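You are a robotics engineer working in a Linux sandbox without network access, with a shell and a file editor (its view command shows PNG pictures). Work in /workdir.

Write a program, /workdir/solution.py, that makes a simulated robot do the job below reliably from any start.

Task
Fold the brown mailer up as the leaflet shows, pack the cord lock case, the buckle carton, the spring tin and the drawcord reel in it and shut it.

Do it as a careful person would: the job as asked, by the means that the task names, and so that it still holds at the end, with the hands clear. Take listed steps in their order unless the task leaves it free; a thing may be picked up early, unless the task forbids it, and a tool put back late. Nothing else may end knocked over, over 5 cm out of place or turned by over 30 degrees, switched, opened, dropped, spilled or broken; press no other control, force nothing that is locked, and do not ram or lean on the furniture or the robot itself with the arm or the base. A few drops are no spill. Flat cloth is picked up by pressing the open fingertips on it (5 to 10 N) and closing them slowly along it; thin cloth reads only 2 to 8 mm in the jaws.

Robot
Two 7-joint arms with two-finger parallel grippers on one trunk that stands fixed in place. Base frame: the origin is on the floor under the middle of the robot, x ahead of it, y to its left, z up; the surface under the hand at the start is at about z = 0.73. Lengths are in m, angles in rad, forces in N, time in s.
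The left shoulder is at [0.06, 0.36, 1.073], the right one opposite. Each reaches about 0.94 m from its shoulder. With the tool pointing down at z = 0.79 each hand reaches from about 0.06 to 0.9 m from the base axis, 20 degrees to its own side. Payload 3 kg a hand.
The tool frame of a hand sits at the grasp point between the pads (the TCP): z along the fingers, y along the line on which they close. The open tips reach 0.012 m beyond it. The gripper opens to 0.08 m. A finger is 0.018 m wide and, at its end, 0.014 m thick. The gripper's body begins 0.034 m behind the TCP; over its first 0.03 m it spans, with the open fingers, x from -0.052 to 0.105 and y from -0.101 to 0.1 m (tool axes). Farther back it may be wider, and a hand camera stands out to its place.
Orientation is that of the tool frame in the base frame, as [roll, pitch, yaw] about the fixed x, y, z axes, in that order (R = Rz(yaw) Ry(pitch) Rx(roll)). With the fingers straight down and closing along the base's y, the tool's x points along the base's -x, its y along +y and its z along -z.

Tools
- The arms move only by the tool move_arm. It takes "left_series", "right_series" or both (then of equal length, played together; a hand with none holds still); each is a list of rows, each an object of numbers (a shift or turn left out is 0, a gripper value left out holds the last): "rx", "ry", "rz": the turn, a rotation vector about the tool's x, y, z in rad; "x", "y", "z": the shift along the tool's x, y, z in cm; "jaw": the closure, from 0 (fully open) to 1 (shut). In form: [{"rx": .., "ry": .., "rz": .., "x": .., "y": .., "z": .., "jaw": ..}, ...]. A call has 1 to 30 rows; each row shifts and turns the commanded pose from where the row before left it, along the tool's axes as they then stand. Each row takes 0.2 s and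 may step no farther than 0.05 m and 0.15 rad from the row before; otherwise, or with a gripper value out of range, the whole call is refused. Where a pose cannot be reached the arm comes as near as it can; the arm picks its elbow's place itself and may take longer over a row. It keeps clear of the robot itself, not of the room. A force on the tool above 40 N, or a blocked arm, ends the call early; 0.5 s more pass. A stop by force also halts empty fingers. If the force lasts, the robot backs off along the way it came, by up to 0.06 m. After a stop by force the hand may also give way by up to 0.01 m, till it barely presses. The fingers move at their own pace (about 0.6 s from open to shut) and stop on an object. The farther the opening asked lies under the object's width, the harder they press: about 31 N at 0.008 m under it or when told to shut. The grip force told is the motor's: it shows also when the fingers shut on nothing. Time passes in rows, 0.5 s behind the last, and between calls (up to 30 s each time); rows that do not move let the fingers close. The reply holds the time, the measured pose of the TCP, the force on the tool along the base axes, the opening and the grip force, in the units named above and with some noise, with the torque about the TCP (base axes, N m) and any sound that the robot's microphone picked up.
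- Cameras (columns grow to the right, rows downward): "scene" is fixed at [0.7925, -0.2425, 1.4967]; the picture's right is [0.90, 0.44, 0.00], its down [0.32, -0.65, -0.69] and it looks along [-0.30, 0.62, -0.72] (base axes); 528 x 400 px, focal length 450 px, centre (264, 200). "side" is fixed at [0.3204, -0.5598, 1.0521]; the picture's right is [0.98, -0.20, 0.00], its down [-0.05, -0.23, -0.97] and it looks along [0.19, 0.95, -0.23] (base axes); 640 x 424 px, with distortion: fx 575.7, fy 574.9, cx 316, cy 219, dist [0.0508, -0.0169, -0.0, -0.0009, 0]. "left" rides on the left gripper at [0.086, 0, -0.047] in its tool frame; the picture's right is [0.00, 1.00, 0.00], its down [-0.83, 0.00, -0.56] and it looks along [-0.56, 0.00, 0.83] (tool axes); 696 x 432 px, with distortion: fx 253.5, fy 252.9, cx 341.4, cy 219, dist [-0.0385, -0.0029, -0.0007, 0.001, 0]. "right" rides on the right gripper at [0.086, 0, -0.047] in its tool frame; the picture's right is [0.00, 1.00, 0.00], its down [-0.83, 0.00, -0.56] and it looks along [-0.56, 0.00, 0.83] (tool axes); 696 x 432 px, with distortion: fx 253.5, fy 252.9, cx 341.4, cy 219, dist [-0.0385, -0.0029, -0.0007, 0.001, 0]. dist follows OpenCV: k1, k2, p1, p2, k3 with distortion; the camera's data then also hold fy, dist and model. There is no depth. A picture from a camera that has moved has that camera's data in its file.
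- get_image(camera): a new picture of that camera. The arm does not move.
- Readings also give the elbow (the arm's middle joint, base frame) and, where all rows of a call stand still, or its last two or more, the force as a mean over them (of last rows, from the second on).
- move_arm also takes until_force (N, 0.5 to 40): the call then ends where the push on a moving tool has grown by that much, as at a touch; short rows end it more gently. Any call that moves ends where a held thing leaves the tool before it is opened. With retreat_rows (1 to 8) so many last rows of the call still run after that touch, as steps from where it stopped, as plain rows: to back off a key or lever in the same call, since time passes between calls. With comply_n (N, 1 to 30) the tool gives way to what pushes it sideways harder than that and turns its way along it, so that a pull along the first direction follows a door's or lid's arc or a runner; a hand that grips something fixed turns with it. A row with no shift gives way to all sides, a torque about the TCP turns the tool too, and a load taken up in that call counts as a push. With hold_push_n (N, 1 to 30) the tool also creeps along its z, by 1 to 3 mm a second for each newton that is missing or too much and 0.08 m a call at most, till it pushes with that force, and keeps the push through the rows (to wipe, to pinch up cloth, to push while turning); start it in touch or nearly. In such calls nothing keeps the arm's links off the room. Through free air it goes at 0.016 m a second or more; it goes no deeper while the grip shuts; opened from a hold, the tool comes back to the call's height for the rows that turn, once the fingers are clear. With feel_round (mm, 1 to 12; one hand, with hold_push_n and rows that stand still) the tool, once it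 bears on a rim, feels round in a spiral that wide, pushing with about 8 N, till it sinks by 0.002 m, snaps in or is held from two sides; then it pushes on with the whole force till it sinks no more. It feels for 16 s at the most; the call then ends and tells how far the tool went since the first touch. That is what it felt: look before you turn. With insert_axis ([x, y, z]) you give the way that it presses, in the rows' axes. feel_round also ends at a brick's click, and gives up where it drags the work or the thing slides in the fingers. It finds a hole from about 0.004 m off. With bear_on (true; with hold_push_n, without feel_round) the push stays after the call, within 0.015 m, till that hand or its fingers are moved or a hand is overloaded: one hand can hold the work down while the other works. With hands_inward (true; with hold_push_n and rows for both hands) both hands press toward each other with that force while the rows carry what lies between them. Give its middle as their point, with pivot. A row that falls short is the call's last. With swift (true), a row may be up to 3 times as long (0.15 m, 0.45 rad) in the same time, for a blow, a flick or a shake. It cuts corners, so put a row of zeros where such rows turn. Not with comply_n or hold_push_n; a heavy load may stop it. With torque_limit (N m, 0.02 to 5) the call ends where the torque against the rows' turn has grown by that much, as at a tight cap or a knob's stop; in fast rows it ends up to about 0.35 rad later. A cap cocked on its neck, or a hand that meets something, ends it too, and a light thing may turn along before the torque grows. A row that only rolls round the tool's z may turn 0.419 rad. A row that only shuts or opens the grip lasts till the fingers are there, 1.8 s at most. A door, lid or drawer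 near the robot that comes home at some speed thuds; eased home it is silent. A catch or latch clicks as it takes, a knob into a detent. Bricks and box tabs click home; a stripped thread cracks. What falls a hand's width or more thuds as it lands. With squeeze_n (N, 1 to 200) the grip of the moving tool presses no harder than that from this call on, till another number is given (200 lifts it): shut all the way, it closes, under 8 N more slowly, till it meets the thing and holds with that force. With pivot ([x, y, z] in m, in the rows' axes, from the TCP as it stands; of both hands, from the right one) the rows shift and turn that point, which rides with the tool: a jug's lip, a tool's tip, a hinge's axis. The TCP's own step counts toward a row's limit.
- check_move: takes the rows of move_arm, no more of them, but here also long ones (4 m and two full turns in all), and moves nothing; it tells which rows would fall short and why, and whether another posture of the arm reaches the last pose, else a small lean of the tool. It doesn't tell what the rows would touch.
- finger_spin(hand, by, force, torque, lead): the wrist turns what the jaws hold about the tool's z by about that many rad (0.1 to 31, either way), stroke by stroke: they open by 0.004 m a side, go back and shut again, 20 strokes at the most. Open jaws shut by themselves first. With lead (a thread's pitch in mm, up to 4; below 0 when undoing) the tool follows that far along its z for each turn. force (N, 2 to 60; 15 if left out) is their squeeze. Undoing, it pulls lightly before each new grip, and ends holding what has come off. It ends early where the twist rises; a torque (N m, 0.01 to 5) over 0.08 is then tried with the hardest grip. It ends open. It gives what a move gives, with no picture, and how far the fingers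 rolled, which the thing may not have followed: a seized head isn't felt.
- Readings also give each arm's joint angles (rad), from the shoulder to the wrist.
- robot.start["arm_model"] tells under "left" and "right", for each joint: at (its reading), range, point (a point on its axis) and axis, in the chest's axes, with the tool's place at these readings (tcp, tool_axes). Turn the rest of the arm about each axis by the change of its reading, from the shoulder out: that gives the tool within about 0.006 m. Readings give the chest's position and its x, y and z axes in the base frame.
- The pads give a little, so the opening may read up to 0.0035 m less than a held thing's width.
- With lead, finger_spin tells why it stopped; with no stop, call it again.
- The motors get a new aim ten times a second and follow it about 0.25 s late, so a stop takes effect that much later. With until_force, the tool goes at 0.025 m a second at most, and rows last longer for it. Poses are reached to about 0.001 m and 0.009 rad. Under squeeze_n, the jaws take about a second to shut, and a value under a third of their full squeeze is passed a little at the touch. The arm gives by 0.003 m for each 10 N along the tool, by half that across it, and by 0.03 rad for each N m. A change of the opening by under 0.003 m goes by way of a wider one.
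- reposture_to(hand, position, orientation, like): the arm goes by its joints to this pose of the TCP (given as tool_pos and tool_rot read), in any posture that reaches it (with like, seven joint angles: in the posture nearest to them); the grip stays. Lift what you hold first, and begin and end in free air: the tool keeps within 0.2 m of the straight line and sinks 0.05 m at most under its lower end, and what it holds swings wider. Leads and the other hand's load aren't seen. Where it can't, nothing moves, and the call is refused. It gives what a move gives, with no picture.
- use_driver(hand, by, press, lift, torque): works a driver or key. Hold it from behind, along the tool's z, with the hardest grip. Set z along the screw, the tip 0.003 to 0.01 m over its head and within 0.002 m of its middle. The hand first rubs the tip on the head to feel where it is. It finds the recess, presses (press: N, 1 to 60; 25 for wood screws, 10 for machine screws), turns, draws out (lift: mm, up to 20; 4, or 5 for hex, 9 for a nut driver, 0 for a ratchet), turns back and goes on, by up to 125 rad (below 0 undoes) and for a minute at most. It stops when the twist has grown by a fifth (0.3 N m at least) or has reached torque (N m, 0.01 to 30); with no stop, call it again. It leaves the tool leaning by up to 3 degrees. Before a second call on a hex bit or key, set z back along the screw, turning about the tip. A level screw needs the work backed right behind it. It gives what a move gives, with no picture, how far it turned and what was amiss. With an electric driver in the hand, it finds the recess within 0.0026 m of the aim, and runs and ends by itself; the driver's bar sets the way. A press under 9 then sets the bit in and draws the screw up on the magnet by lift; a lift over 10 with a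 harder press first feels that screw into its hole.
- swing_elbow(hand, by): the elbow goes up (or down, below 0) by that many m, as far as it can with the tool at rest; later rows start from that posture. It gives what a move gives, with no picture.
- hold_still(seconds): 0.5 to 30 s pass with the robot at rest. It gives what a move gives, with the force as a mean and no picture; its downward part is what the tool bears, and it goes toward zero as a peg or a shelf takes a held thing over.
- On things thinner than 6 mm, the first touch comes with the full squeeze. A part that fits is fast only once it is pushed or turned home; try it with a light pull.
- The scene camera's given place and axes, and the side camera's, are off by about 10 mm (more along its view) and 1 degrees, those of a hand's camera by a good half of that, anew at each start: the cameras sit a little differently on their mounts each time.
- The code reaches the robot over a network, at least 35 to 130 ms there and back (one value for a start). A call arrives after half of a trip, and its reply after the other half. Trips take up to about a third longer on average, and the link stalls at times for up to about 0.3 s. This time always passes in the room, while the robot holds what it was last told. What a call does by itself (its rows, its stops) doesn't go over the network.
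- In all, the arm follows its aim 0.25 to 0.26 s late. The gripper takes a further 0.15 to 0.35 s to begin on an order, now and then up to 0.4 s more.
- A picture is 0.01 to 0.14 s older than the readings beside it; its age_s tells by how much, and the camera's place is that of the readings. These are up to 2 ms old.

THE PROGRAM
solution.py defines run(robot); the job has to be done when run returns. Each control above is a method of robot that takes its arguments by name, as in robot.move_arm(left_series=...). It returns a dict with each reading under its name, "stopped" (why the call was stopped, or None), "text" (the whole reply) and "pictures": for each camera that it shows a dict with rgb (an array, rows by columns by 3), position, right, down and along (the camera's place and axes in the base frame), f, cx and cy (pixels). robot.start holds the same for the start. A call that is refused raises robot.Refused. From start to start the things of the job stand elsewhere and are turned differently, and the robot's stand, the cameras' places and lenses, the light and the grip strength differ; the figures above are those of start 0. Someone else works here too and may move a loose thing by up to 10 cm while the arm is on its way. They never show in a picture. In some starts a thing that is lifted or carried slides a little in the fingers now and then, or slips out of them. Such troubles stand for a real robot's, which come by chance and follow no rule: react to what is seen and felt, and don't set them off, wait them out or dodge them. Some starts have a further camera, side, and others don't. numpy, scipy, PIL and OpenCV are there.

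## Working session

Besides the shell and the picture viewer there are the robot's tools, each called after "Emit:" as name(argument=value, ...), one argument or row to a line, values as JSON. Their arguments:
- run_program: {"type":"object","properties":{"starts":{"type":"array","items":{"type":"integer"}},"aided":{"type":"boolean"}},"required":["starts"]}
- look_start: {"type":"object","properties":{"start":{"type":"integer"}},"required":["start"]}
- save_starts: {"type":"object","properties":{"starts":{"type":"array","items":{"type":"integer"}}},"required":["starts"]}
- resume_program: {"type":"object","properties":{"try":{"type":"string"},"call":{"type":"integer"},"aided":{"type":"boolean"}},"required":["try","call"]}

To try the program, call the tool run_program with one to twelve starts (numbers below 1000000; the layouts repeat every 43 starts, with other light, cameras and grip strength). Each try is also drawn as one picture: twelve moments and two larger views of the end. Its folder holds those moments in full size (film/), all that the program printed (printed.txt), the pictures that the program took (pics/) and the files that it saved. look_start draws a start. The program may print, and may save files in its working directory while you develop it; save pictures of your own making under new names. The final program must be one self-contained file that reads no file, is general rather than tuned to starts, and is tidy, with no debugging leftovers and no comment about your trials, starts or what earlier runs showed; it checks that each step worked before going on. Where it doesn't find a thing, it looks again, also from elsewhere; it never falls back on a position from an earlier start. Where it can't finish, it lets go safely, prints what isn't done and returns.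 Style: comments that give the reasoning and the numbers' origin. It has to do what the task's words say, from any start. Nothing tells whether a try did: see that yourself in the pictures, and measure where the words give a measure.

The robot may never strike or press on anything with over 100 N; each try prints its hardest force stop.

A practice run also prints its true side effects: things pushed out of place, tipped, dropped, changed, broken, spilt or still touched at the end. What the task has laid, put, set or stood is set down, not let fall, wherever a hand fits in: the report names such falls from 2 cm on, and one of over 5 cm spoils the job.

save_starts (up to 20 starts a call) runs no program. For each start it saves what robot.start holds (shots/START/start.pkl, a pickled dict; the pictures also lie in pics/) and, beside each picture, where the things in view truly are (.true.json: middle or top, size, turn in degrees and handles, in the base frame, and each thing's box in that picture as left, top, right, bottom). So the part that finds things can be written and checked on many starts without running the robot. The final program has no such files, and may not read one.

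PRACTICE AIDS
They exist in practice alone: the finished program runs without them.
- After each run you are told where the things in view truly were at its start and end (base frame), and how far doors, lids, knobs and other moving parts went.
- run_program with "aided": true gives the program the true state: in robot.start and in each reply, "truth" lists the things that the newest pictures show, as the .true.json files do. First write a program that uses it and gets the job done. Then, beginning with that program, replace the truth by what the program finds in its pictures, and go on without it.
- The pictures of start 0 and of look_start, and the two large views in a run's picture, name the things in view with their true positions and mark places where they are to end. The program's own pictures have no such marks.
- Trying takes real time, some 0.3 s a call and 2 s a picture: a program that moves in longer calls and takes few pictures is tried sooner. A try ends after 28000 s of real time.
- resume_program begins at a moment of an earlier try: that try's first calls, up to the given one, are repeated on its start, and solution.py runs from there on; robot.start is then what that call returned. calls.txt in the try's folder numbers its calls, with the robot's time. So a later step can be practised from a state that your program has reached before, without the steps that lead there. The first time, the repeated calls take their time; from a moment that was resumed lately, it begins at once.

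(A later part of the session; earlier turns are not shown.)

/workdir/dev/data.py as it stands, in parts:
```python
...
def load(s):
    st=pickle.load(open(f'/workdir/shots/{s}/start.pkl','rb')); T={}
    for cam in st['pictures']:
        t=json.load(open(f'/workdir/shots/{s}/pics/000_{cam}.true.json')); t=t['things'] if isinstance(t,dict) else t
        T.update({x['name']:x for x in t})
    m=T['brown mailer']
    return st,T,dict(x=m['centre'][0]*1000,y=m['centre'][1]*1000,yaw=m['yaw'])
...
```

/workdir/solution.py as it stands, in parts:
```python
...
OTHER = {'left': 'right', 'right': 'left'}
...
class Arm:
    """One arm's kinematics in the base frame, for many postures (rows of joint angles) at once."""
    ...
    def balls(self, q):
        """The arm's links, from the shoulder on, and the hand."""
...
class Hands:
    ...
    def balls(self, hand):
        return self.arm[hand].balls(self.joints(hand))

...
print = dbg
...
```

```bash
cd /workdir; sed -n '/=== 2/,/=== 3/p' runs/056_start20/dbg.txt | sed -E 's/ +/ /g' | cut -c1-200; echo;  sed -n '/=== 3/,$p' runs/056_start18/dbg.txt | sed -E 's/ +/ /g' | cut -c1-250
```

```text
[25] === 2 raising the front wall t=56 real 78
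[26] swing l cost 1.5 [-0.2 0.2 0.5 2.3 -0.1 0.7 -1.7] 
[27] LOOK l 0.97 err(-0.3,0.4) -0.2 
[28] approach:924 l [-75 70 50] e [-2.6 0.1 1.3] F [0.2 1. 1.2] w 70.3 | M(0,-0,1) y0 t0 q [-0.4 0.63 0.59 2.19 0.13 0.58 -2.06]
[29] raise_front:1309 l [-75 70 23] e [-1.2 0.7 0.6] F [ 0.3 -0.4 -0.5] w 70.3 | M(0,-0,1) y0 t0 q [-0.38 0.7 0.56 2.17 0.11 0.53 -2.06]
[30] raise_front:1311 l [-75 70 11] e [-0.4 0.1 6.6] F [-0.4 -4.4 17.4] w 70.4 | M(0,-0,2) y0 t0 q [-0.36 0.71 0.55 2.16 0.1 0.52 -2.06]
[31] swing r cost 2.2 [ 0.1 0.9 1.3 1.8 -1. 1.2 -0.8] 
[32] LOOK r 0.99 err(-0.3,0.5) -0.2 
[33] approach:924 r [ 35 -135 33] e [ 0.8 -0.4 -0.5] F [-0.2 0.2 0. ] w 0.0 | M(0,-1,2) y0 t0 q [ 0.27 1.1 0.96 1.8 -1.18 0.95 -0.71]
[34] raise_front:1313 r [ 35 -132 17] e [ 0.2 -1.3 -0.8] F [-0.2 0.9 0.4] w 0.0 | M(0,-1,2) y0 t0 q [ 0.28 1.12 0.93 1.78 -1.2 0.93 -0.71]
[35] raise_front:1314 r [ 35 -121 13] e [ 0.9 -2.6 0.2] F [-0.2 -4.9 1.8] w 0.0 | M(1,1,1) y0 t0 q [ 0.27 1.12 0.92 1.79 -1.2 0.92 -0.73]
[37] raise_front:1323 r [ 35 -116 18] e [ 2.1 -4.1 -0.7] F [ 2.6 -6.5 -0.8] w 0.0 | F=8 M(2,5,2) y2 t0 q [ 0.49 1.03 0.82 1.74 -1.35 1.16 -0.74]
[38] raise_front:1324 r [ 35 -58 54] e [ 0.6 -0.5 -0.9] F [-1.3 0.3 0.5] w 0.0 | M(2,6,1) y2 t0 q [ 0.38 0.94 0.82 1.79 -1.32 1.13 -0.76]
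[40] raise_front:1326 r [ 35 -141 41] e [ 0.8 0.4 -0.6] F [ 0.7 0.8 -0.4] w 0.0 | M(2,6,1) y2 t0 q [ 0.52 0.99 0.84 1.75 -1.3 1.19 -0.66]
[41] raise_front:1327 r [ 35 -141 200] e [ 1.6 -0.4 -0.2] F [ 0.5 -0.1 0.6] w 0.0 | M(2,6,1) y2 t0 q [ 0.11 0.87 1.23 1.85 -0.92 1.13 -0.97]
[42] LOOK r 0.98 err(-0.9,0.2) 0.2 F-0(-0)
raising the front wall: the front stands at -0 degrees
[43] release:940 l [-100 70 80] e [ 0.3 -0. -2.6] F [ 0.2 -0.4 0.4] w 79.8 | M(3,3,2) y2 t0 q [-0.46 0.57 0.61 2.18 0.14 0.65 -2.08]
[44] let_go:949 l [-100 70 200] e [-0.1 -1. -1.3] F [ 0. 0.4 -0.9] w 79.8 | M(3,3,2) y2 t0 q [-0.59 0.23 0.85 2.28 -0.26 0.73 -1.62]
[45] swing r cost 2.7 [ 0.9 -1.3 -0.7 2.7 -0.6 1.7 0.6] 
[46] swing l cost 0.3 [ 0.1 -0.3 -0.1 2.5 -0. 1. -1.5] 
[47] swing r cost 0.4 [ 0.6 -0.1 0. 2.2 0. 1. -1. ] 
[49] LOOK lr 1.00 err(-0.8,0.5) 0.5 F-1(-1)
[50] swing l cost 1.2 [-0.2 0.2 0.5 2.3 -0.1 0.7 -1.6] 
[51] LOOK l 0.98 err(-0.9,0.3) 0.5 
[52] approach:924 l [-75 70 50] e [ 0.4 0.6 -1.3] F [ 0.1 -0.4 0.4] w 70.2 | M(1,-0,2) y-0 t0 q [-0.41 0.64 0.6 2.2 0.14 0.55 -2.03]
[53] raise_front:1309 l [-75 70 23] e [-0.4 0.4 -0.8] F [-0.3 -0.6 0.1] w 70.2 | M(1,-0,2) y-0 t0 q [-0.39 0.7 0.56 2.17 0.11 0.51 -2.03]
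[54] raise_front:1311 l [-75 70 11] e [-0.8 0.6 6.5] F [ 1.2 -4.2 18.9] w 70.1 | M(1,-0,2) y-0 t0 q [-0.38 0.72 0.56 2.17 0.11 0.5 -2.03]
[55] swing r cost 2.3 [ 0. 0.9 1.3 1.9 -1. 1.2 -0.9] 
[56] LOOK r 0.97 err(-0.7,-0.1) 0.6 
[57] approach:924 r [ 35 -135 33] e [-0.1 -0.6 1.8] F [-0.9 -0.3 0.3] w 0.0 | M(1,0,2) y-1 t0 q [ 0.22 1.11 1. 1.83 -1.22 0.97 -0.75]
[58] raise_front:1313 r [ 35 -132 17] e [ 0.5 -0.5 0.1] F [ 0.1 -0. -0.5] w 0.0 | M(1,0,2) y-1 t0 q [ 0.23 1.14 0.97 1.82 -1.24 0.95 -0.75]
[59] raise_front:1314 r [ 35 -121 13] e [ 1.1 -2.8 0.2] F [ 0.8 -3.6 -0.2] w 0.0 | M(1,0,2) y0 t0 q [ 0.22 1.14 0.96 1.81 -1.24 0.94 -0.76]
[61] raise_front:1323 r [ 35 -116 18] e [ 2.4 -4. -1. ] F [ 2.2 -7. -1.7] w 0.0 | F=9 M(2,4,3) y1 t1 q [ 0.45 1.03 0.84 1.79 -1.4 1.15 -0.76]
[62] raise_front:1324 r [ 35 -58 54] e [ 0.2 -2.3 0.3] F [ 0.1 -3.7 3.9] w 0.0 | F=93 M(2,6,1) y2 t0 q [ 0.33 0.95 0.86 1.83 -1.37 1.13 -0.78]
[64] raise_front:1326 r [ 35 -141 41] e [ 0.6 -0.7 0.2] F [0.5 0.2 0.1] w 0.0 | F=52 M(2,6,2) y2 t0 q [ 0.47 0.99 0.88 1.8 -1.36 1.19 -0.68]
[65] raise_front:1327 r [ 35 -141 200] e [ 0.6 -1. -1.8] F [ 0.3 0.5 -0.5] w 0.0 | F=52 M(2,6,2) y2 t0 q [ 0.06 0.89 1.26 1.89 -0.96 1.14 -1. ]
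[66] LOOK r 0.99 err(-0.9,-0.1) 0.1 F52(+1)
[67] swing r cost 0.8 [-0.1 -1. 0. 2.8 0. 1.4 -0.1] 
[68] release:940 l [-100 70 80] e [ 0.6 -1. -1. ] F [-0.3 0.1 -0.6] w 79.9 | F=51 M(3,2,1) y4 t0 q [-0.48 0.57 0.63 2.2 0.15 0.62 -2.05]
[69] raise_front:1331 l [-100 70 200] e [-1.5 0.3 -1.3] F [ 0.5 -0.1 -0.7] w 79.9 | F=51 M(3,2,1) y4 t0 q [-0.33 0.18 0.58 2.28 -0.15 0.71 -1.66]
[69] === 3 bending the back crease t=163 real 235

[47] === 3 bending the back crease t=109 real 155
[48] swing l cost 0.7 [-0.2 -1. 0. 2.8 0. 1.4 -0.2] 
[49] swing r cost 0.8 [ 1.2 0.1 0.1 2.3 -0. 0.7 -0.2] 
[50] LOOK r 0.85 err(-3.8,-0.7) -0.1 
[51] NOTE ['right hand out of reach, approached as far as the arm can: row 5 (row 5: the arm would meet the other arm; short by 0.019 m and 0.105 rad)']
[51] approach:924 r [-56 -96 106] e [0. 0. 0.] F [-0.2 -0.9 0.2] w 44.5 | F=54 M(4,1,2) y0 t0 q [ 1.33 0.46 0.01 2.08 -0.52 0.98 0.25]
bending the back crease: the right hand fell short
[52] NOTE ['right hand out of reach, approached as far as the arm can: row 1 (row 1: the arm would meet the other arm; short by 0.005 m and 0.0 rad)']
[52] release:940 r [-56 -96 106] e [0. 0. 0.] F [-0.7 -0.6 0.3] w 58.3 | F=54 M(4,1,2) y0 t0 q [ 1.32 0.46 0.01 2.08 -0.52 0.98 0.25]
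[53] swing l cost 0.4 [ 0.4 -0.3 -0.1 2.5 -0. 1. -1.3] 
[54] swing l cost 0.2 [-0.2 -1. 0. 2.8 0. 1.4 -0.2] 
[55] NOTE ['right hand out of reach, approached as far as the arm can: row 1 (row 1: the arm would meet the other arm; short by 0.042 m and 0.0 rad)']
[55] swing:806 r [-103 -251 106] e [0. 0. 0.] F [ 0.5 -0.4 0. ] w 58.3 | F=54 M(-43,-154,2) y0 t0 q [ 1.32 0.46 0.01 2.08 -0.52 0.98 0.25]
[55] swing FAILED right None [[ 1.3 0.5 0. 2.1 -0.5 1. 0.2]]
bending the back crease: the right hand fell short
[56] NOTE ['right hand out of reach, approached as far as the arm can: row 1 (row 1: the arm would meet the other arm; short by 0.006 m and 0.0 rad)']
[56] release:940 r [-103 -251 106] e [0. 0. 0.] F [-0.6 0.1 -0.1] w 72.4 | F=54 M(-43,-154,2) y0 t0 q [ 1.32 0.46 0.01 2.08 -0.52 0.98 0.25]
Not done: bending the back crease
[56] === end t=127 real 175 F=54 M(336,73,2) y-90 t0
```

```bash
cd /workdir/dev; cat st.py data.py | head -60; cat > /tmp/g.py <<'E'
import sys; sys.path.insert(0,'/workdir/dev')
from data import *
import glob
exec(compile(''.join(open(f).read() for f in sorted(glob.glob('/workdir/src/[a-z]_*.py'))),'/workdir/solution.py','exec'))
np.set_printoptions(precision=1,suppress=True,linewidth=200)
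st,T,m=load(18); A={h:Arm(st['arm_model'][h],st['chest position'],st['chest axes']) for h in OTHER}
def show(ql,qr):
    a=A['left'].balls(np.array([ql])); b=A['right'].balls(np.array([qr]))
    D=np.linalg.norm(a[0][0][:,None]-b[0][0],axis=2)-a[1][:,None]-b[1]
    for k in np.argsort(D.ravel())[:6]:
        i,j=np.unravel_index(k,D.shape); print(i,j,round(D[i,j]),a[0][0][i],b[0][0][j])
show([-0.2,-1,0,2.8,0,1.4,-0.2],[1.33,0.46,0.01,2.08,-0.52,0.98,0.25])
print(A['left'].low,A['left'].high); print(A['left'].points, A['left'].zero)
E
python3 /tmp/g.py; cd ..; sed -n '/^\[4[0-8]\]/p' runs/056_start18/dbg.txt | cut -c1-200; grep -h -B1 -A1 'raise_front:13\(2[0-9]\|0[0-9]\) . \[ *-\?35 -11[0-9] *1[78]\]' runs/0[45]*/dbg.txt | grep -v '^--' | sed -E 's/ +/ /g' | cut -c1-170 | head -70
```

```text
"""st.py run step key=val... : patch the saved state of a mark"""
import sys,pickle
f=f'/workdir/runs/{sys.argv[1]}/log.pkl'; L=pickle.load(open(f,'rb')); m=L['marks'][int(sys.argv[2])]
for a in sys.argv[3:]: k,v=a.split('='); m['state'][k]=float(v)
print(m['n'],m['state']); pickle.dump(L,open(f,'wb'))
import pickle,json,numpy as np
def load(s):
    st=pickle.load(open(f'/workdir/shots/{s}/start.pkl','rb')); T={}
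    for cam in st['pictures']:
        t=json.load(open(f'/workdir/shots/{s}/pics/000_{cam}.true.json')); t=t['things'] if isinstance(t,dict) else t
        T.update({x['name']:x for x in t})
    m=T['brown mailer']
    return st,T,dict(x=m['centre'][0]*1000,y=m['centre'][1]*1000,yaw=m['yaw'])
def saved(png):
    from PIL import Image
    c=json.load(open(png[:-4]+'.json')); c={k:np.array(v) if isinstance(v,list) else v for k,v in c.items()}; c['rgb']=np.array(Image.open(png).convert('RGB')); return c
0 33 44 [  60.1  359.9 1073. ] [ 154.2  221.8 1050.9]
0 32 62 [  60.1  359.9 1073. ] [ 165.9  209.  1020.5]
0 31 101 [  60.1  359.9 1073. ] [180.9 192.6 981.4]
0 8 126 [  60.1  359.9 1073. ] [ 123.1  115.2 1034.3]
0 11 126 [  60.1  359.9 1073. ] [ 174.8  126.1 1049.6]
15 33 135 [ 305.4  331.7 1149.3] [ 154.2  221.8 1050.9]
[-2.9 -1.7 -2.9  0.1 -2.9 -0.6 -3.6] [2.9 1.7 2.9 3.  2.9 3.1 2.1]
[[  60.1  359.9 1073. ]
 [  60.1  359.9 1073. ]
 [-234.6  381.4 1185. ]
 [-204.9  396.8 1260.3]
 [ 187.4  401.9 1278.5]
 [ 187.4  401.9 1278.5]
 [ 275.4  399.4 1171.5]] [ 0.1 -1.2 -0.2  2.9 -0.2  1.4  0. ]
[41]     raise_front:1326 r [ -35 -141   41] e [-0.7 -0.5 -1.8] F [-0.2 -0.1 -0.6] w 0.3 | F=54 M(1,5,2) y0 t0 q [ 1.37  0.47 -0.04  2.34 -1.07  0.47 -0.79]
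[42]     raise_front:1327 r [ -35 -141  200] e [ 0.4 -0.2 -1.3] F [ 0.  -0.2 -0.4] w 0.3 | F=54 M(1,5,2) y0 t0 q [ 1.04  0.04  0.26  2.43 -0.02  0.67 -1.82]
[43] LOOK r 0.94 err(-1.1,-0.7) 0.1 F54(+0)
[45]    swing r cost 4.4 [-0.1 -1.   0.   2.8  0.   1.4 -0.1] 
[46]     release:940 l [-115   70   80] e [ 0.3 -0.1  1.1] F [-0.2  0.3 -0.3] w 80.1 | F=54 M(1,2,2) y1 t0 q [ 0.13  0.17  0.33  2.7   1.32  0.35 -2.4 ]
[47]     raise_front:1331 l [-115   70  200] e [-0.5  0.6  1.1] F [-0.2  0.6  0.4] w 80.1 | F=54 M(1,2,2) y1 t0 q [ 0.01 -0.27  0.48  2.75  0.21  0.65 -1.27]
[47] === 3 bending the back crease t=109 real 155
[48]    swing l cost 0.7 [-0.2 -1.   0.   2.8  0.   1.4 -0.2] 
[25] raise_front:1314 r [ 35 -121 13] e [ 0.3 -2. 0.1] F [ 2.4 -3.9 1.5] w 0.1 | M(-1,2,1) y-0 t0 q [ 0.58 0.57 0.39 2.38 -0.85 0.3 -1.48]
[27] raise_front:1323 r [ 35 -115 18] e [ 1.3 -1.5 -0.7] F [ 0.4 0.8 -0.3] w 0.1 | M(-1,3,1) y1 t0 q [ 1.24 0.52 -0.2 2.35 -1.57 0.23 -0.79]
[28] raise_front:1324 r [ 35 -58 54] e [ 1.3 -1.2 -1.2] F [-0.2 -0.5 0.1] w 0.1 | M(-1,3,1) y1 t0 q [ 1.13 0.47 -0.19 2.31 -1.36 0.23 -1.04]
[52] raise_front:1320 r [ 35 -119 13] e [ 0.2 -3.1 -0.1] F [ 0.6 -5.1 1.4] w 0.1 | M(-1,2,1) y0 t0 q [ 0.56 0.58 0.39 2.36 -0.84 0.31 -1.49]
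[54] raise_front:1323 r [ 35 -114 18] e [ 1.4 -4.2 -0.8] F [-0.3 -7. -1.8] w 0.1 | F=8 M(-0,6,1) y2 t0 q [ 1.23 0.53 -0.19 2.33 -1.57 0.23 -0.81]
[55] STOP stopped in row 4 (left hand): the force on the tool passed its limit at 40 N (the readings are from after the stop); the commanded pose is now the mea
[36] raise_front:1314 r [ -35 -121 13] e [-0.1 -2.1 0.5] F [-0.3 -5.4 -0.5] w 0.3 | M(1,1,2) y0 t0 q [ 0.89 0.57 0.29 2.33 -0.65 0.31 -1.52]
[38] raise_front:1323 r [ -35 -115 18] e [-0.6 -4.5 -1. ] F [ 2.2 -10.5 -1.7] w 0.3 | F=11 M(1,5,3) y0 t1 q [ 1.35 0.54 -0.07 2.29 -1.14 0.41 -0.71]
[39] raise_front:1324 r [-35 -58 54] e [-1.4 -1.9 0.9] F [-0.4 -3.2 2.5] w 0.3 | F=97 M(1,5,2) y0 t0 q [ 1.23 0.46 -0.06 2.29 -1.08 0.42 -0.96]
[35] raise_front:1314 r [ 35 -121 13] e [ 0.9 -2.6 0.2] F [-0.2 -4.9 1.8] w 0.0 | M(1,1,1) y0 t0 q [ 0.27 1.12 0.92 1.79 -1.2 0.92 -0.73]
[37] raise_front:1323 r [ 35 -116 18] e [ 2.1 -4.1 -0.7] F [ 2.6 -6.5 -0.8] w 0.0 | F=8 M(2,5,2) y2 t0 q [ 0.49 1.03 0.82 1.74 -1.35 1.16 -0.74]
[38] raise_front:1324 r [ 35 -58 54] e [ 0.6 -0.5 -0.9] F [-1.3 0.3 0.5] w 0.0 | M(2,6,1) y2 t0 q [ 0.38 0.94 0.82 1.79 -1.32 1.13 -0.76]
[59] raise_front:1314 r [ 35 -121 13] e [ 1.1 -2.8 0.2] F [ 0.8 -3.6 -0.2] w 0.0 | M(1,0,2) y0 t0 q [ 0.22 1.14 0.96 1.81 -1.24 0.94 -0.76]
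[61] raise_front:1323 r [ 35 -116 18] e [ 2.4 -4. -1. ] F [ 2.2 -7. -1.7] w 0.0 | F=9 M(2,4,3) y1 t1 q [ 0.45 1.03 0.84 1.79 -1.4 1.15 -0.76]
[62] raise_front:1324 r [ 35 -58 54] e [ 0.2 -2.3 0.3] F [ 0.1 -3.7 3.9] w 0.0 | F=93 M(2,6,1) y2 t0 q [ 0.33 0.95 0.86 1.83 -1.37 1.13 -0.78]
[24] raise_front:1314 r [ -35 -121 13] e [-0.8 -2.4 -0.1] F [ 2.6 -6.8 2.8] w 0.0 | M(1,0,1) y0 t0 q [ 0.85 0.67 0.24 2.11 -0.46 0.39 1. ]
[26] raise_front:1323 r [ -35 -116 18] e [-1.3 -4.4 -2.1] F [ 1.6 -10.9 -1.8] w 0.0 | F=9 M(1,4,3) y0 t1 q [ 1.54 0.69 -0.45 2.18 -0.88 0.07 1.85]
[27] raise_front:1324 r [-35 -58 54] e [-0.8 -2.4 -1.2] F [-0.2 -4.1 -1.3] w 0.0 | F=97 M(1,4,2) y0 t0 q [ 1.33 0.64 -0.32 2.1 -0.81 0.17 1.57]
[24] raise_front:1314 r [ 35 -121 13] e [ 0.6 -3. 0.1] F [ 1.6 -4.3 1.5] w 0.1 | M(-1,-0,2) y0 t0 q [ 0.31 1.08 0.92 1.87 -1.21 0.88 -0.69]
[26] raise_front:1323 r [ 35 -116 18] e [ 1.9 -4.2 -1.2] F [ 3.1 -8.7 -2.5] w 0.1 | F=10 M(-0,3,2) y1 t1 q [ 0.55 0.98 0.8 1.82 -1.34 1.12 -0.7 ]
[27] raise_front:1324 r [ 35 -58 54] e [-0. -2. 0.6] F [ 0. -3. 3.6] w 0.1 | F=95 M(-0,5,1) y2 t0 q [ 0.42 0.89 0.83 1.88 -1.31 1.1 -0.73]
```

View /workdir/runs/056_start18/film.png

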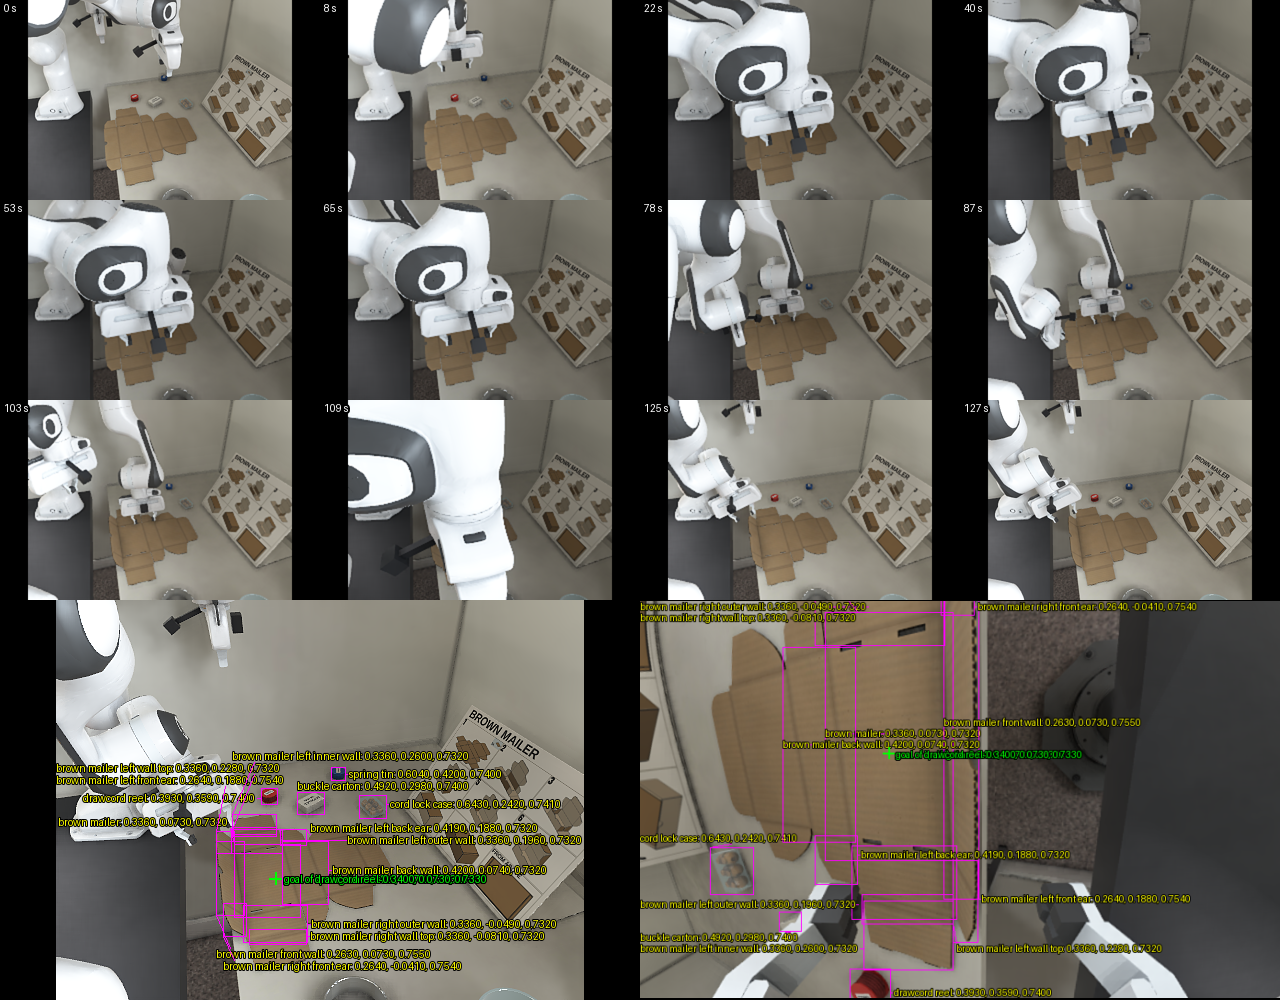

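```bash
cd /workdir/dev; grep -n -i 'wedge\|wriggle\|ratchet\|walk' *.py | grep -v '^mock' | cut -c1-230 | head -60; ls -lt --time-style=+%d-%H:%M *.py | awk '{print $6,$7}' | tr '\n' ' '
```

```text
e9.py:21:        b.go('right',[wr(*a) for a in ((ps,5,3,-109.5,0),(ps,11,5,-109,0),(0,11,6,-109,0),(8,11,7,-108.5,0),(8,8,15,-107.5,0),(8,4,24,-105,0),(4,0,25,-102,3))],step=1.5,turn=0.035,tag='wriggle')
p1.py:22:            b.go('right',wig,step=1.5,turn=0.035,tag='wriggle',again=0)
22-03:31 tail.py 22-03:27 t2.py 22-03:20 mock2.py 22-03:18 relook.py 22-03:17 t1.py 22-03:12 x_drag.py 22-03:12 ikfit.py 22-03:07 exp_ik.py 22-02:09 mock3.py 22-02:04 t7.py 22-01:14 ed.py 22-01:01 mk43.py 22-00:53 st.py 22-00:24 v7.py 22-00:22 v4.py 22-00:15 v6.py 22-00:14 v5.py 22-00:12 v1.py 22-00:10 v3.py 22-00:09 v2.py 22-00:06 data.py 22-00:00 p3.py 21-23:36 p2.py 21-23:30 t6.py 21-23:29 t4.py 21-23:10 t5.py 21-22:52 lib4.py 21-22:17 t3.py 21-22:17 paths.py 21-21:55 p1.py 21-21:31 mock.py 21-21:19 costmap.py 21-21:11 geo.py 21-20:43 rowsof.py 21-20:39 kin.py 21-20:28 lib3.py 21-20:22 o1.py 21-20:05 e9.py 21-20:00 lib2.py 21-19:55 e8.py 21-19:47 e7.py 21-19:45 e6.py 21-19:36 lay.py 21-19:32 e5.py 21-19:28 e2.py 21-19:22 e4.py 21-19:19 e3.py 21-19:19 lib1.py 21-18:54 e1.py 21-18:53 rect.py 21-18:52 mont.py 21-18:49 lib0.py 
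```

```bash
cd /workdir/dev; cat e9.py | cut -c1-260; for f in e1 e2 e3 e4 e5 e6 e7 e8; do echo "== $f"; cat $f.py | cut -c1-200 | head -24; done
```

```text
def run(robot):
    b=Bot(robot); b.trueframe()
    RL=rot(Y,-35)@frame(-Z,Y)
    b.go('right',[([150,-130,250],frame(-Z,-X),0)])
    b.go('left',[([-80,60,200],RL,80),([-40,60,50],RL)])
    R0=frame(-Z,-X)
    x0=35
    corners=np.array([[sx*13.5,sy*9,0] for sx in(-1,1) for sy in(-1,1)])
    def wr(psi,rho,lam,e,z0):
        Q=rot(X,lam)@rot(Y,rho)@rot(Z,psi)
        c=corners@Q.T; lift=z0-c[:,2].min()
        return V(x0,e-c[:,1].max(),lift)+Q@Z*12.2,Q@R0
    ps=-8
    b.go('right',[(wr(ps,0,2,-125,100)[0],R0)])
    for k in range(4):
        b.trueframe()
        b.go('left',[([-25,70,23],RL)],step=8)
        b.go('left',[([-25,70,10],RL)]*2,step=3,tag='hold')
        b.go('right',[wr(ps,0,2,-122,20)]); b.go('right',[wr(ps,0,2,-120,4)],step=6)
        b.go('right',[wr(ps,0,2,-120,0)]*2+[wr(ps,0,2,-109.5,0)],step=2,tag='in')
        b.go('right',[wr(*a) for a in ((ps,5,3,-109.5,0),(ps,11,5,-109,0),(0,11,6,-109,0),(8,11,7,-108.5,0),(8,8,15,-107.5,0),(8,4,24,-105,0),(4,0,25,-102,3))],step=1.5,turn=0.035,tag='wriggle')
        if b.ang('F')>8: break
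        b.go('right',[wr(ps,0,2,-122,20)],step=5)
    def tip(t,r=48): return wr(0,0,25,-55.5-r*cos(t)-1.5*sin(t),r*sin(t)-7.6)
    b.go('right',[tip(t) for t in range(20,96,5)]+[tip(95)]*2,step=4,tag='95')
    b.go('right',[tip(t) for t in range(95,25,-10)],step=10,tag='free')
    b.go('right',[tip(t) for t in range(35,96,10)]+[tip(95)]*2,step=10,tag='95')
    b.wait(20)
    b.go('right',[tip(t) for t in range(95,25,-10)],step=10,tag='free after 20s')
    for n in (1,2,3):
        b.go('right',[tip(t) for t in range(35,96,10)]+[tip(95)]*2,step=10,tag='95')
        for _ in range(n): b.wait(30)
        b.go('right',[tip(t) for t in range(95,25,-10)],step=10,tag=f'free after {30*n}s')
    b.wait(30); b.show('right','30 s later')
    p,R=b.cpose('right'); b.go('right',[(p+[0,-40,0],R),(p+[150,-40,150],R)])
    p,R=b.cpose('left'); b.go('left',[(p+[0,0,60],R),(p+[0,0,120],frame(-Z,Y))])
    b.trueframe()
    def pin(t,r=48): 
        Q=rot(X,90-t); return V(-35,-55.5,1.5)+Q@Z*r,Q@frame(-Z,Y)
    lo=int(b.ang('F'))
    b.go('left',[(*pin(lo,110),40),pin(lo,70)]); b.go('left',[pin(lo)],step=8)
    b.jaw('left',0,tag='pinch')
    b.go('left',[pin(t) for t in range(lo,131,5)]+[pin(135)]*2,tag='135')
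    b.go('left',[pin(t) for t in range(130,74,-5)],tag='75')
    b.jaw('left',30,tag='open')
    b.go('left',[pin(75,100)])
    # push with the outer finger
    b.trueframe()
    R=frame(-Z,-X); 
    if b.cmd['left'][1][:,1]@(b.Q@R)[:,1]<0: R=frame(-Z,X)
    b.go('left',[([-35,-120,120],R,0),([-35,-100,60],R)])
    b.go('right',[([150,60,150],rot(Y,35)@frame(-Z,-Y),80),([60,70,40],rot(Y,35)@frame(-Z,-Y))])
    b.go('right',[([60,70,23],rot(Y,35)@frame(-Z,-Y))],step=8);b.go('right',[([60,70,12],rot(Y,35)@frame(-Z,-Y))]*2,step=3,tag='hold')
    R=rot(X,15)@R
    def P(t,r=45): return V(-35,-55.5-r*cos(t)-1.5*sin(t)-(9 if t<180 else 0),r*sin(t)-1.5*cos(t)+12.2),R
    b.go('left',[P(t) for t in range(70,131,5)],step=5,tag='130')
    p,Q=b.cpose('right'); b.go('right',[(p+[30,0,60],Q),(p+[200,0,150],Q)],tag='hold off')
    for top in (150,165,178):
        b.go('left',[P(t) for t in range(top-15,top+1,5)]+[P(top)],step=3,tag=f'{top}')
    b.go('left',[P(t) for t in range(175,74,-5)],step=5,tag='free')
== e1
import time
def run(robot):
    b=Bot(robot)
    CAM=np.array([0.086,0,-0.047]); 
    def campose(pos,along,right):
        C=frame(along,right)  # z along, y right
        T=frame([-0.563,0,0.8265],[0,1,0])
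        R=C@T.T
        return np.array(pos)-R@CAM,R
    def show(t,h='right'):
        print(t,b.last[h+'_tool_pos'],b.last[h+'_tool_rot'],b.last[h+'_ft_force'],b.last['clock'])
    b.go('right',[([0.45,-0.05,1.0],DOWN)]); show('a')
    b.last=robot.hold_still(seconds=0.5); show('hold')
    b.last=robot.hold_still(seconds=1); show('hold')
    for i in range(3):
        b.last=robot.move_arm(right_series=[dict(y=4),dict(y=4)]); show('y+8')
    b.last=robot.hold_still(seconds=1); show('hold')
    for i in range(3):
        b.last=robot.move_arm(right_series=[dict(y=-4),dict(y=-4),{}]); show('y-8')
    b.last=robot.hold_still(seconds=1); show('hold')
    for i in range(4):
        b.last=robot.move_arm(right_series=[dict(z=0.05)]); show('z.5mm')
    # look at the right hand with the left camera
    P=np.array([0.45,0.05,0.95])
== e2
def run(robot):
    b=Bot(robot); b.setframe([0.448,0.131],-64)
    RL=rot(Y,-30)@frame(-Z,Y)   # camera toward -x
    RR=frame(-Z,-X)
    b.cmd['left']=b.W([-10,0,10],RL); b.cmd['right']=b.W([238,0,18],RR)
    b.go('right',[([232,0,11.3],RR)],step=2,quiet=1)
    def P(th):
        a=np.radians(th); R=rot(Y,max(0,th-20)*0.8)@RR
        e=np.array([93.4,0,1.5])
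        for L,k in ((57.9,1),(6.8,2),(55-2.5,3)): e=e+L*np.array([np.cos(k*a),0,np.sin(k*a)])
        e+=1.5*np.array([np.sin(3*a),0,-np.cos(3*a)])
        return (e-[0,0,0.9]-R@[0,13,12],R)
    b.go('right',[P(0)]*3,step=2,tag='edge')
    l=0
    for th in [6,12,16,20,25,30,35,40]:
        b.go('right',[P(t/2) for t in range(2*l+1,2*th+1)]+[P(th)]*3,step=5,tag=f'up{th}'); l=th
    b.pic('side')
    b.go('right',[(P(t)[0]+[(40-t)*1.0,0,-(40-t)*0.5],P(t)[1]) for t in range(40,19,-2)],step=10,tag='back')
    p,R=b.cpose('right')
    b.go('right',[(p+[30,0,0],R),(p+[30,0,50],R)],step=10,tag='free'); b.wait(2); b.show('right');b.wait(10); b.show('right')
    b.pic('side')
== e3
def run(robot):
    b=Bot(robot)
    b.setframe([0.448,0.131],-64)
    RL=rot(X,-20)@frame(-Z,X)
    b.cmd['left']=b.W([0,45,11],RL)
    RR=frame(-Z,-X); RT=rot(X,15)@RR
    b.cmd['right']=b.W([60,-140,200],RR)
    b.go('left',[([0,45,25],RL),([0,22,25],RL)],step=10,quiet=1)
    b.go('left',[([0,22,9],RL)]*3,step=3,tag='press')
    def F(): return b.truth()['brown mailer front wall']['now']
    def P(th,r=57.5,pre=4,dz=0):
        a=np.radians(th); r-=pre
        return ([30,-55.5-r*np.cos(a)-9,12.0+r*np.sin(a)+dz],RR)
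    b.go('right',[([30,-130,35],RR)],quiet=1)
    b.go('right',[([30,-130,16],RR)],step=5,quiet=1)
    b.go('right',[P(0,pre=-4)],step=2,quiet=1)
    b.go('right',[P(0)]*3,step=2,tag='edge')
    l=0
    for th in [2,4,6,9,12,16,20,25,30,40]:
        b.go('right',[P(t) for t in range(l+1,th+1)],step=5,tag=f'up{th}'); l=th
    print(b.last['text'])
== e4
def run(robot):
    b=Bot(robot); b.setframe([0.48,0.10],-90)
    def probe(name,RR,x1=-60,z=120,y=0):
        rows=b.rows('right',[([300,y,z],RR)],1000,3)
        s=b.cmd['right']; b.cmd['right']=rows[-1][1]
        r2=b.rows('right',[([200,y,z],RR)],1000,3); b.cmd['right']=r2[-1][1]
        r3=b.rows('right',[([x1,y,z],RR)],10,3); b.cmd['right']=s
        r=robot.check_move(right_series=[a for a,_ in rows+r2+r3])
        print(name,r['text'][:330])
    RL0=frame(-Z,Y); RR0=frame(-Z,-Y)
    b.go('right',[([300,0,250],frame(-Z,-X)),([300,0,200],RR0)])
    b.go('left',[([-200,0,250],RL0),([0,0,120],RL0)])
    print('row n is x=200-10(n-2)')
    for tl in [0,20,40]:
        b.go('left',[([0,0,120],rot(Y,-tl)@RL0)],quiet=1)
        for tr in [0,20,40]:
            probe(f'L{tl} R{tr}',rot(Y,tr)@RR0)
        probe(f'L{tl} R0 crosswise',frame(-Z,-X))
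== e5
def run(robot):
    b=Bot(robot); b.trueframe()
    R0=frame(-Z,Y)
    b.go('right',[([300,-60,250],frame(-Z,-X),1)],quiet=1)
    b.go('left',[([-60,0,250],R0,0),([0,0,60],R0)],quiet=1)
    b.go('left',[([0,0,22],R0)],step=10,quiet=1)
    b.go('left',[([0,0,12],R0)]*3,step=3,tag='press')
    b.setframe([0.369,0.13],-90)
    b.go('left',[([0,0,12],R0)]*2,step=6,turn=0.04,tag='drag')
    b.go('left',[([0,0,50],R0)],step=10,tag='up')
    b.trueframe()
    RL=rot(Y,-12)@rot(X,-12)@frame(-Z,X)
    b.go('left',[([-40,25,80],RL,1),([-40,25,40],RL)],quiet=1)
    b.go('left',[([-40,25,25],RL)],step=8,quiet=1)
    b.go('left',[([-40,25,13],RL)]*3,step=3,tag='press')
    RT=rot(X,35)@frame(-Z,-X)
    def Q(th,r=45):
        a=np.radians(th)
        return (np.array([55,-55.5-r*np.cos(a)-1.5*np.sin(a),1.5+r*np.sin(a)-1.5*np.cos(a)])-RT@[-9,0,12],RT)
    b.go('right',[([100,-150,100],RT),(Q(0)[0]+[0,-25,20],RT)],quiet=1)
    b.go('right',[(Q(0)[0]+[0,-25,-12],RT)],step=8,quiet=1)
    b.go('right',[(Q(0)[0]+[0,0,-15],RT)],step=8,tag='under')
    b.pic('side')
    lo=0
== e6
def run(robot):
    b=Bot(robot); b.trueframe()
    R0=frame(-Z,-Y)
    if b.cmd['left'][1][:,1]@(b.Q@R0)[:,1]<0: R0=frame(-Z,Y)
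    b.go('right',[([300,-60,250],frame(-Z,-X),0)])
    x0=35; yp=-21.5
    def lever(phi,w,press):
        # pivot = back bottom edge of the inner finger
        R=rot(X,-phi)@R0; u=rot(X,-phi)@-Y; up=rot(X,-phi)@Z
        return V(x0,yp,3-press)+u*(w/2+13.5)+up*12.2,R
    b.go('left',[(V(x0,-80,200),R0,80),(lever(-1.5,80,-30)[0],R0)])
    b.go('left',[lever(-1.5,80,-6)],step=10)
    b.go('left',[lever(-1.5,80,0)]*2,step=2,tag='touch')
    b.go('left',[lever(-1.5,80,11)]*3,step=2,tag='press')
    b.jaw('left',0,squeeze_n=9,tag='squeeze')
    w=b.last['left_width']*1000
    yp-= (80-w)/2
    for phi in (1,3,5,8,11,14,20,26,32,36):
        w=b.last['left_width']*1000
        b.go('left',[lever(phi,w,12)],turn=0.02,tag=f'phi{phi}')
        if b.last['stopped']: break
    b.pic('side')
    b.jaw('left',80,tag='open')
    p,R=b.cpose('left'); b.go('left',[(p+[0,0,40],R)],step=8,tag='up')
== e7
def run(robot):
    b=Bot(robot); b.trueframe()
    RL=rot(Y,-25)@frame(-Z,Y)
    if b.cmd['left'][1][:,1]@(b.Q@RL)[:,1]<0: RL=rot(Y,-25)@frame(-Z,-Y)
    print('cam left',RL[:,0])
    b.go('right',[([250,-60,250],frame(-Z,-X),80)])
    b.go('left',[([-60,0,200],RL,60),([-55,0,50],RL)])
    b.go('left',[([-55,0,22],RL)],step=8)
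    b.go('left',[([-55,0,10],RL)]*3,step=3,tag='hold')
    R0=frame(-Z,-Y); print('cam right',R0[:,0])
    R=rot(X,2.5)@R0; u=rot(X,2.5)@Y; up=rot(X,2.5)@Z
    def pad(y,z): return V(55,y,z)+u*40+up*11.6,R
    b.go('right',[(pad(-120,100)[0]+[60,0,0],R),pad(-120,25)])
    b.go('right',[pad(-120,5)],step=6)
    b.go('right',[pad(-120,0)]*3,step=2,tag='down')
    for y in (-114,-112,-110,-109): b.go('right',[pad(y,0.3)]*2,step=2,tag=f'in{y}')
    for th in (2,4,6,8,10,13,16,20,25,30,40,50):
        L=57.5-4
        b.go('right',[pad(-55.5-L*cos(th),0.3+57.5*sin(th))],step=1.5,tag=f'th{th}')
        if b.last['stopped']: break
    b.pic('side')
== e8
def run(robot):
    b=Bot(robot); b.trueframe()
    RL=rot(Y,-35)@frame(-Z,Y)
    b.go('right',[([150,-130,250],frame(-Z,-X),0)])
    b.go('left',[([-80,45,200],RL,80),([-40,45,50],RL)])
    b.go('left',[([-25,45,23],RL)],step=8)
    b.go('left',[([-25,45,9],RL)]*3,step=3,tag='hold')
    R0=frame(-Z,-X); print('cam right',R0[:,0])
    x0=35
    corners=np.array([[sx*13.5,sy*9,0] for sx in(-1,1) for sy in(-1,1)])
    def wr(psi,rho,lam,e,z0):
        # fingertip block; lowest corner at z0; its near face meets the line y=e at the card's height
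        Q=rot(X,lam)@rot(Y,rho)@rot(Z,psi)
        c=corners@Q.T; lift=z0-c[:,2].min()
        return V(x0,e-c[:,1].max(),lift)+Q@Z*12.2,Q@R0
    ps=-8  # corner A (at -x) leads
    b.go('right',[(wr(ps,0,2,-120,100)[0],R0),wr(ps,0,2,-120,20)])
    b.go('right',[wr(ps,0,2,-120,4)],step=6)
    b.go('right',[wr(ps,0,2,-120,-0.5)]*3,step=2,tag='down')
    b.go('right',[wr(ps,0,2,-108.5,0)]*2,step=2,tag='in')
    for a in ((ps,5,3,-108.5,0),(ps,11,5,-108,0),(0,11,6,-108,0),(8,11,7,-107.5,0),(8,8,15,-106.5,0),(8,4,24,-104,0),(4,0,25,-100,3)):
        b.go('right',[wr(*a)],step=1.5,turn=0.035,tag=f'{a}')
        if b.last['stopped']: return
    b.pic('side')
```

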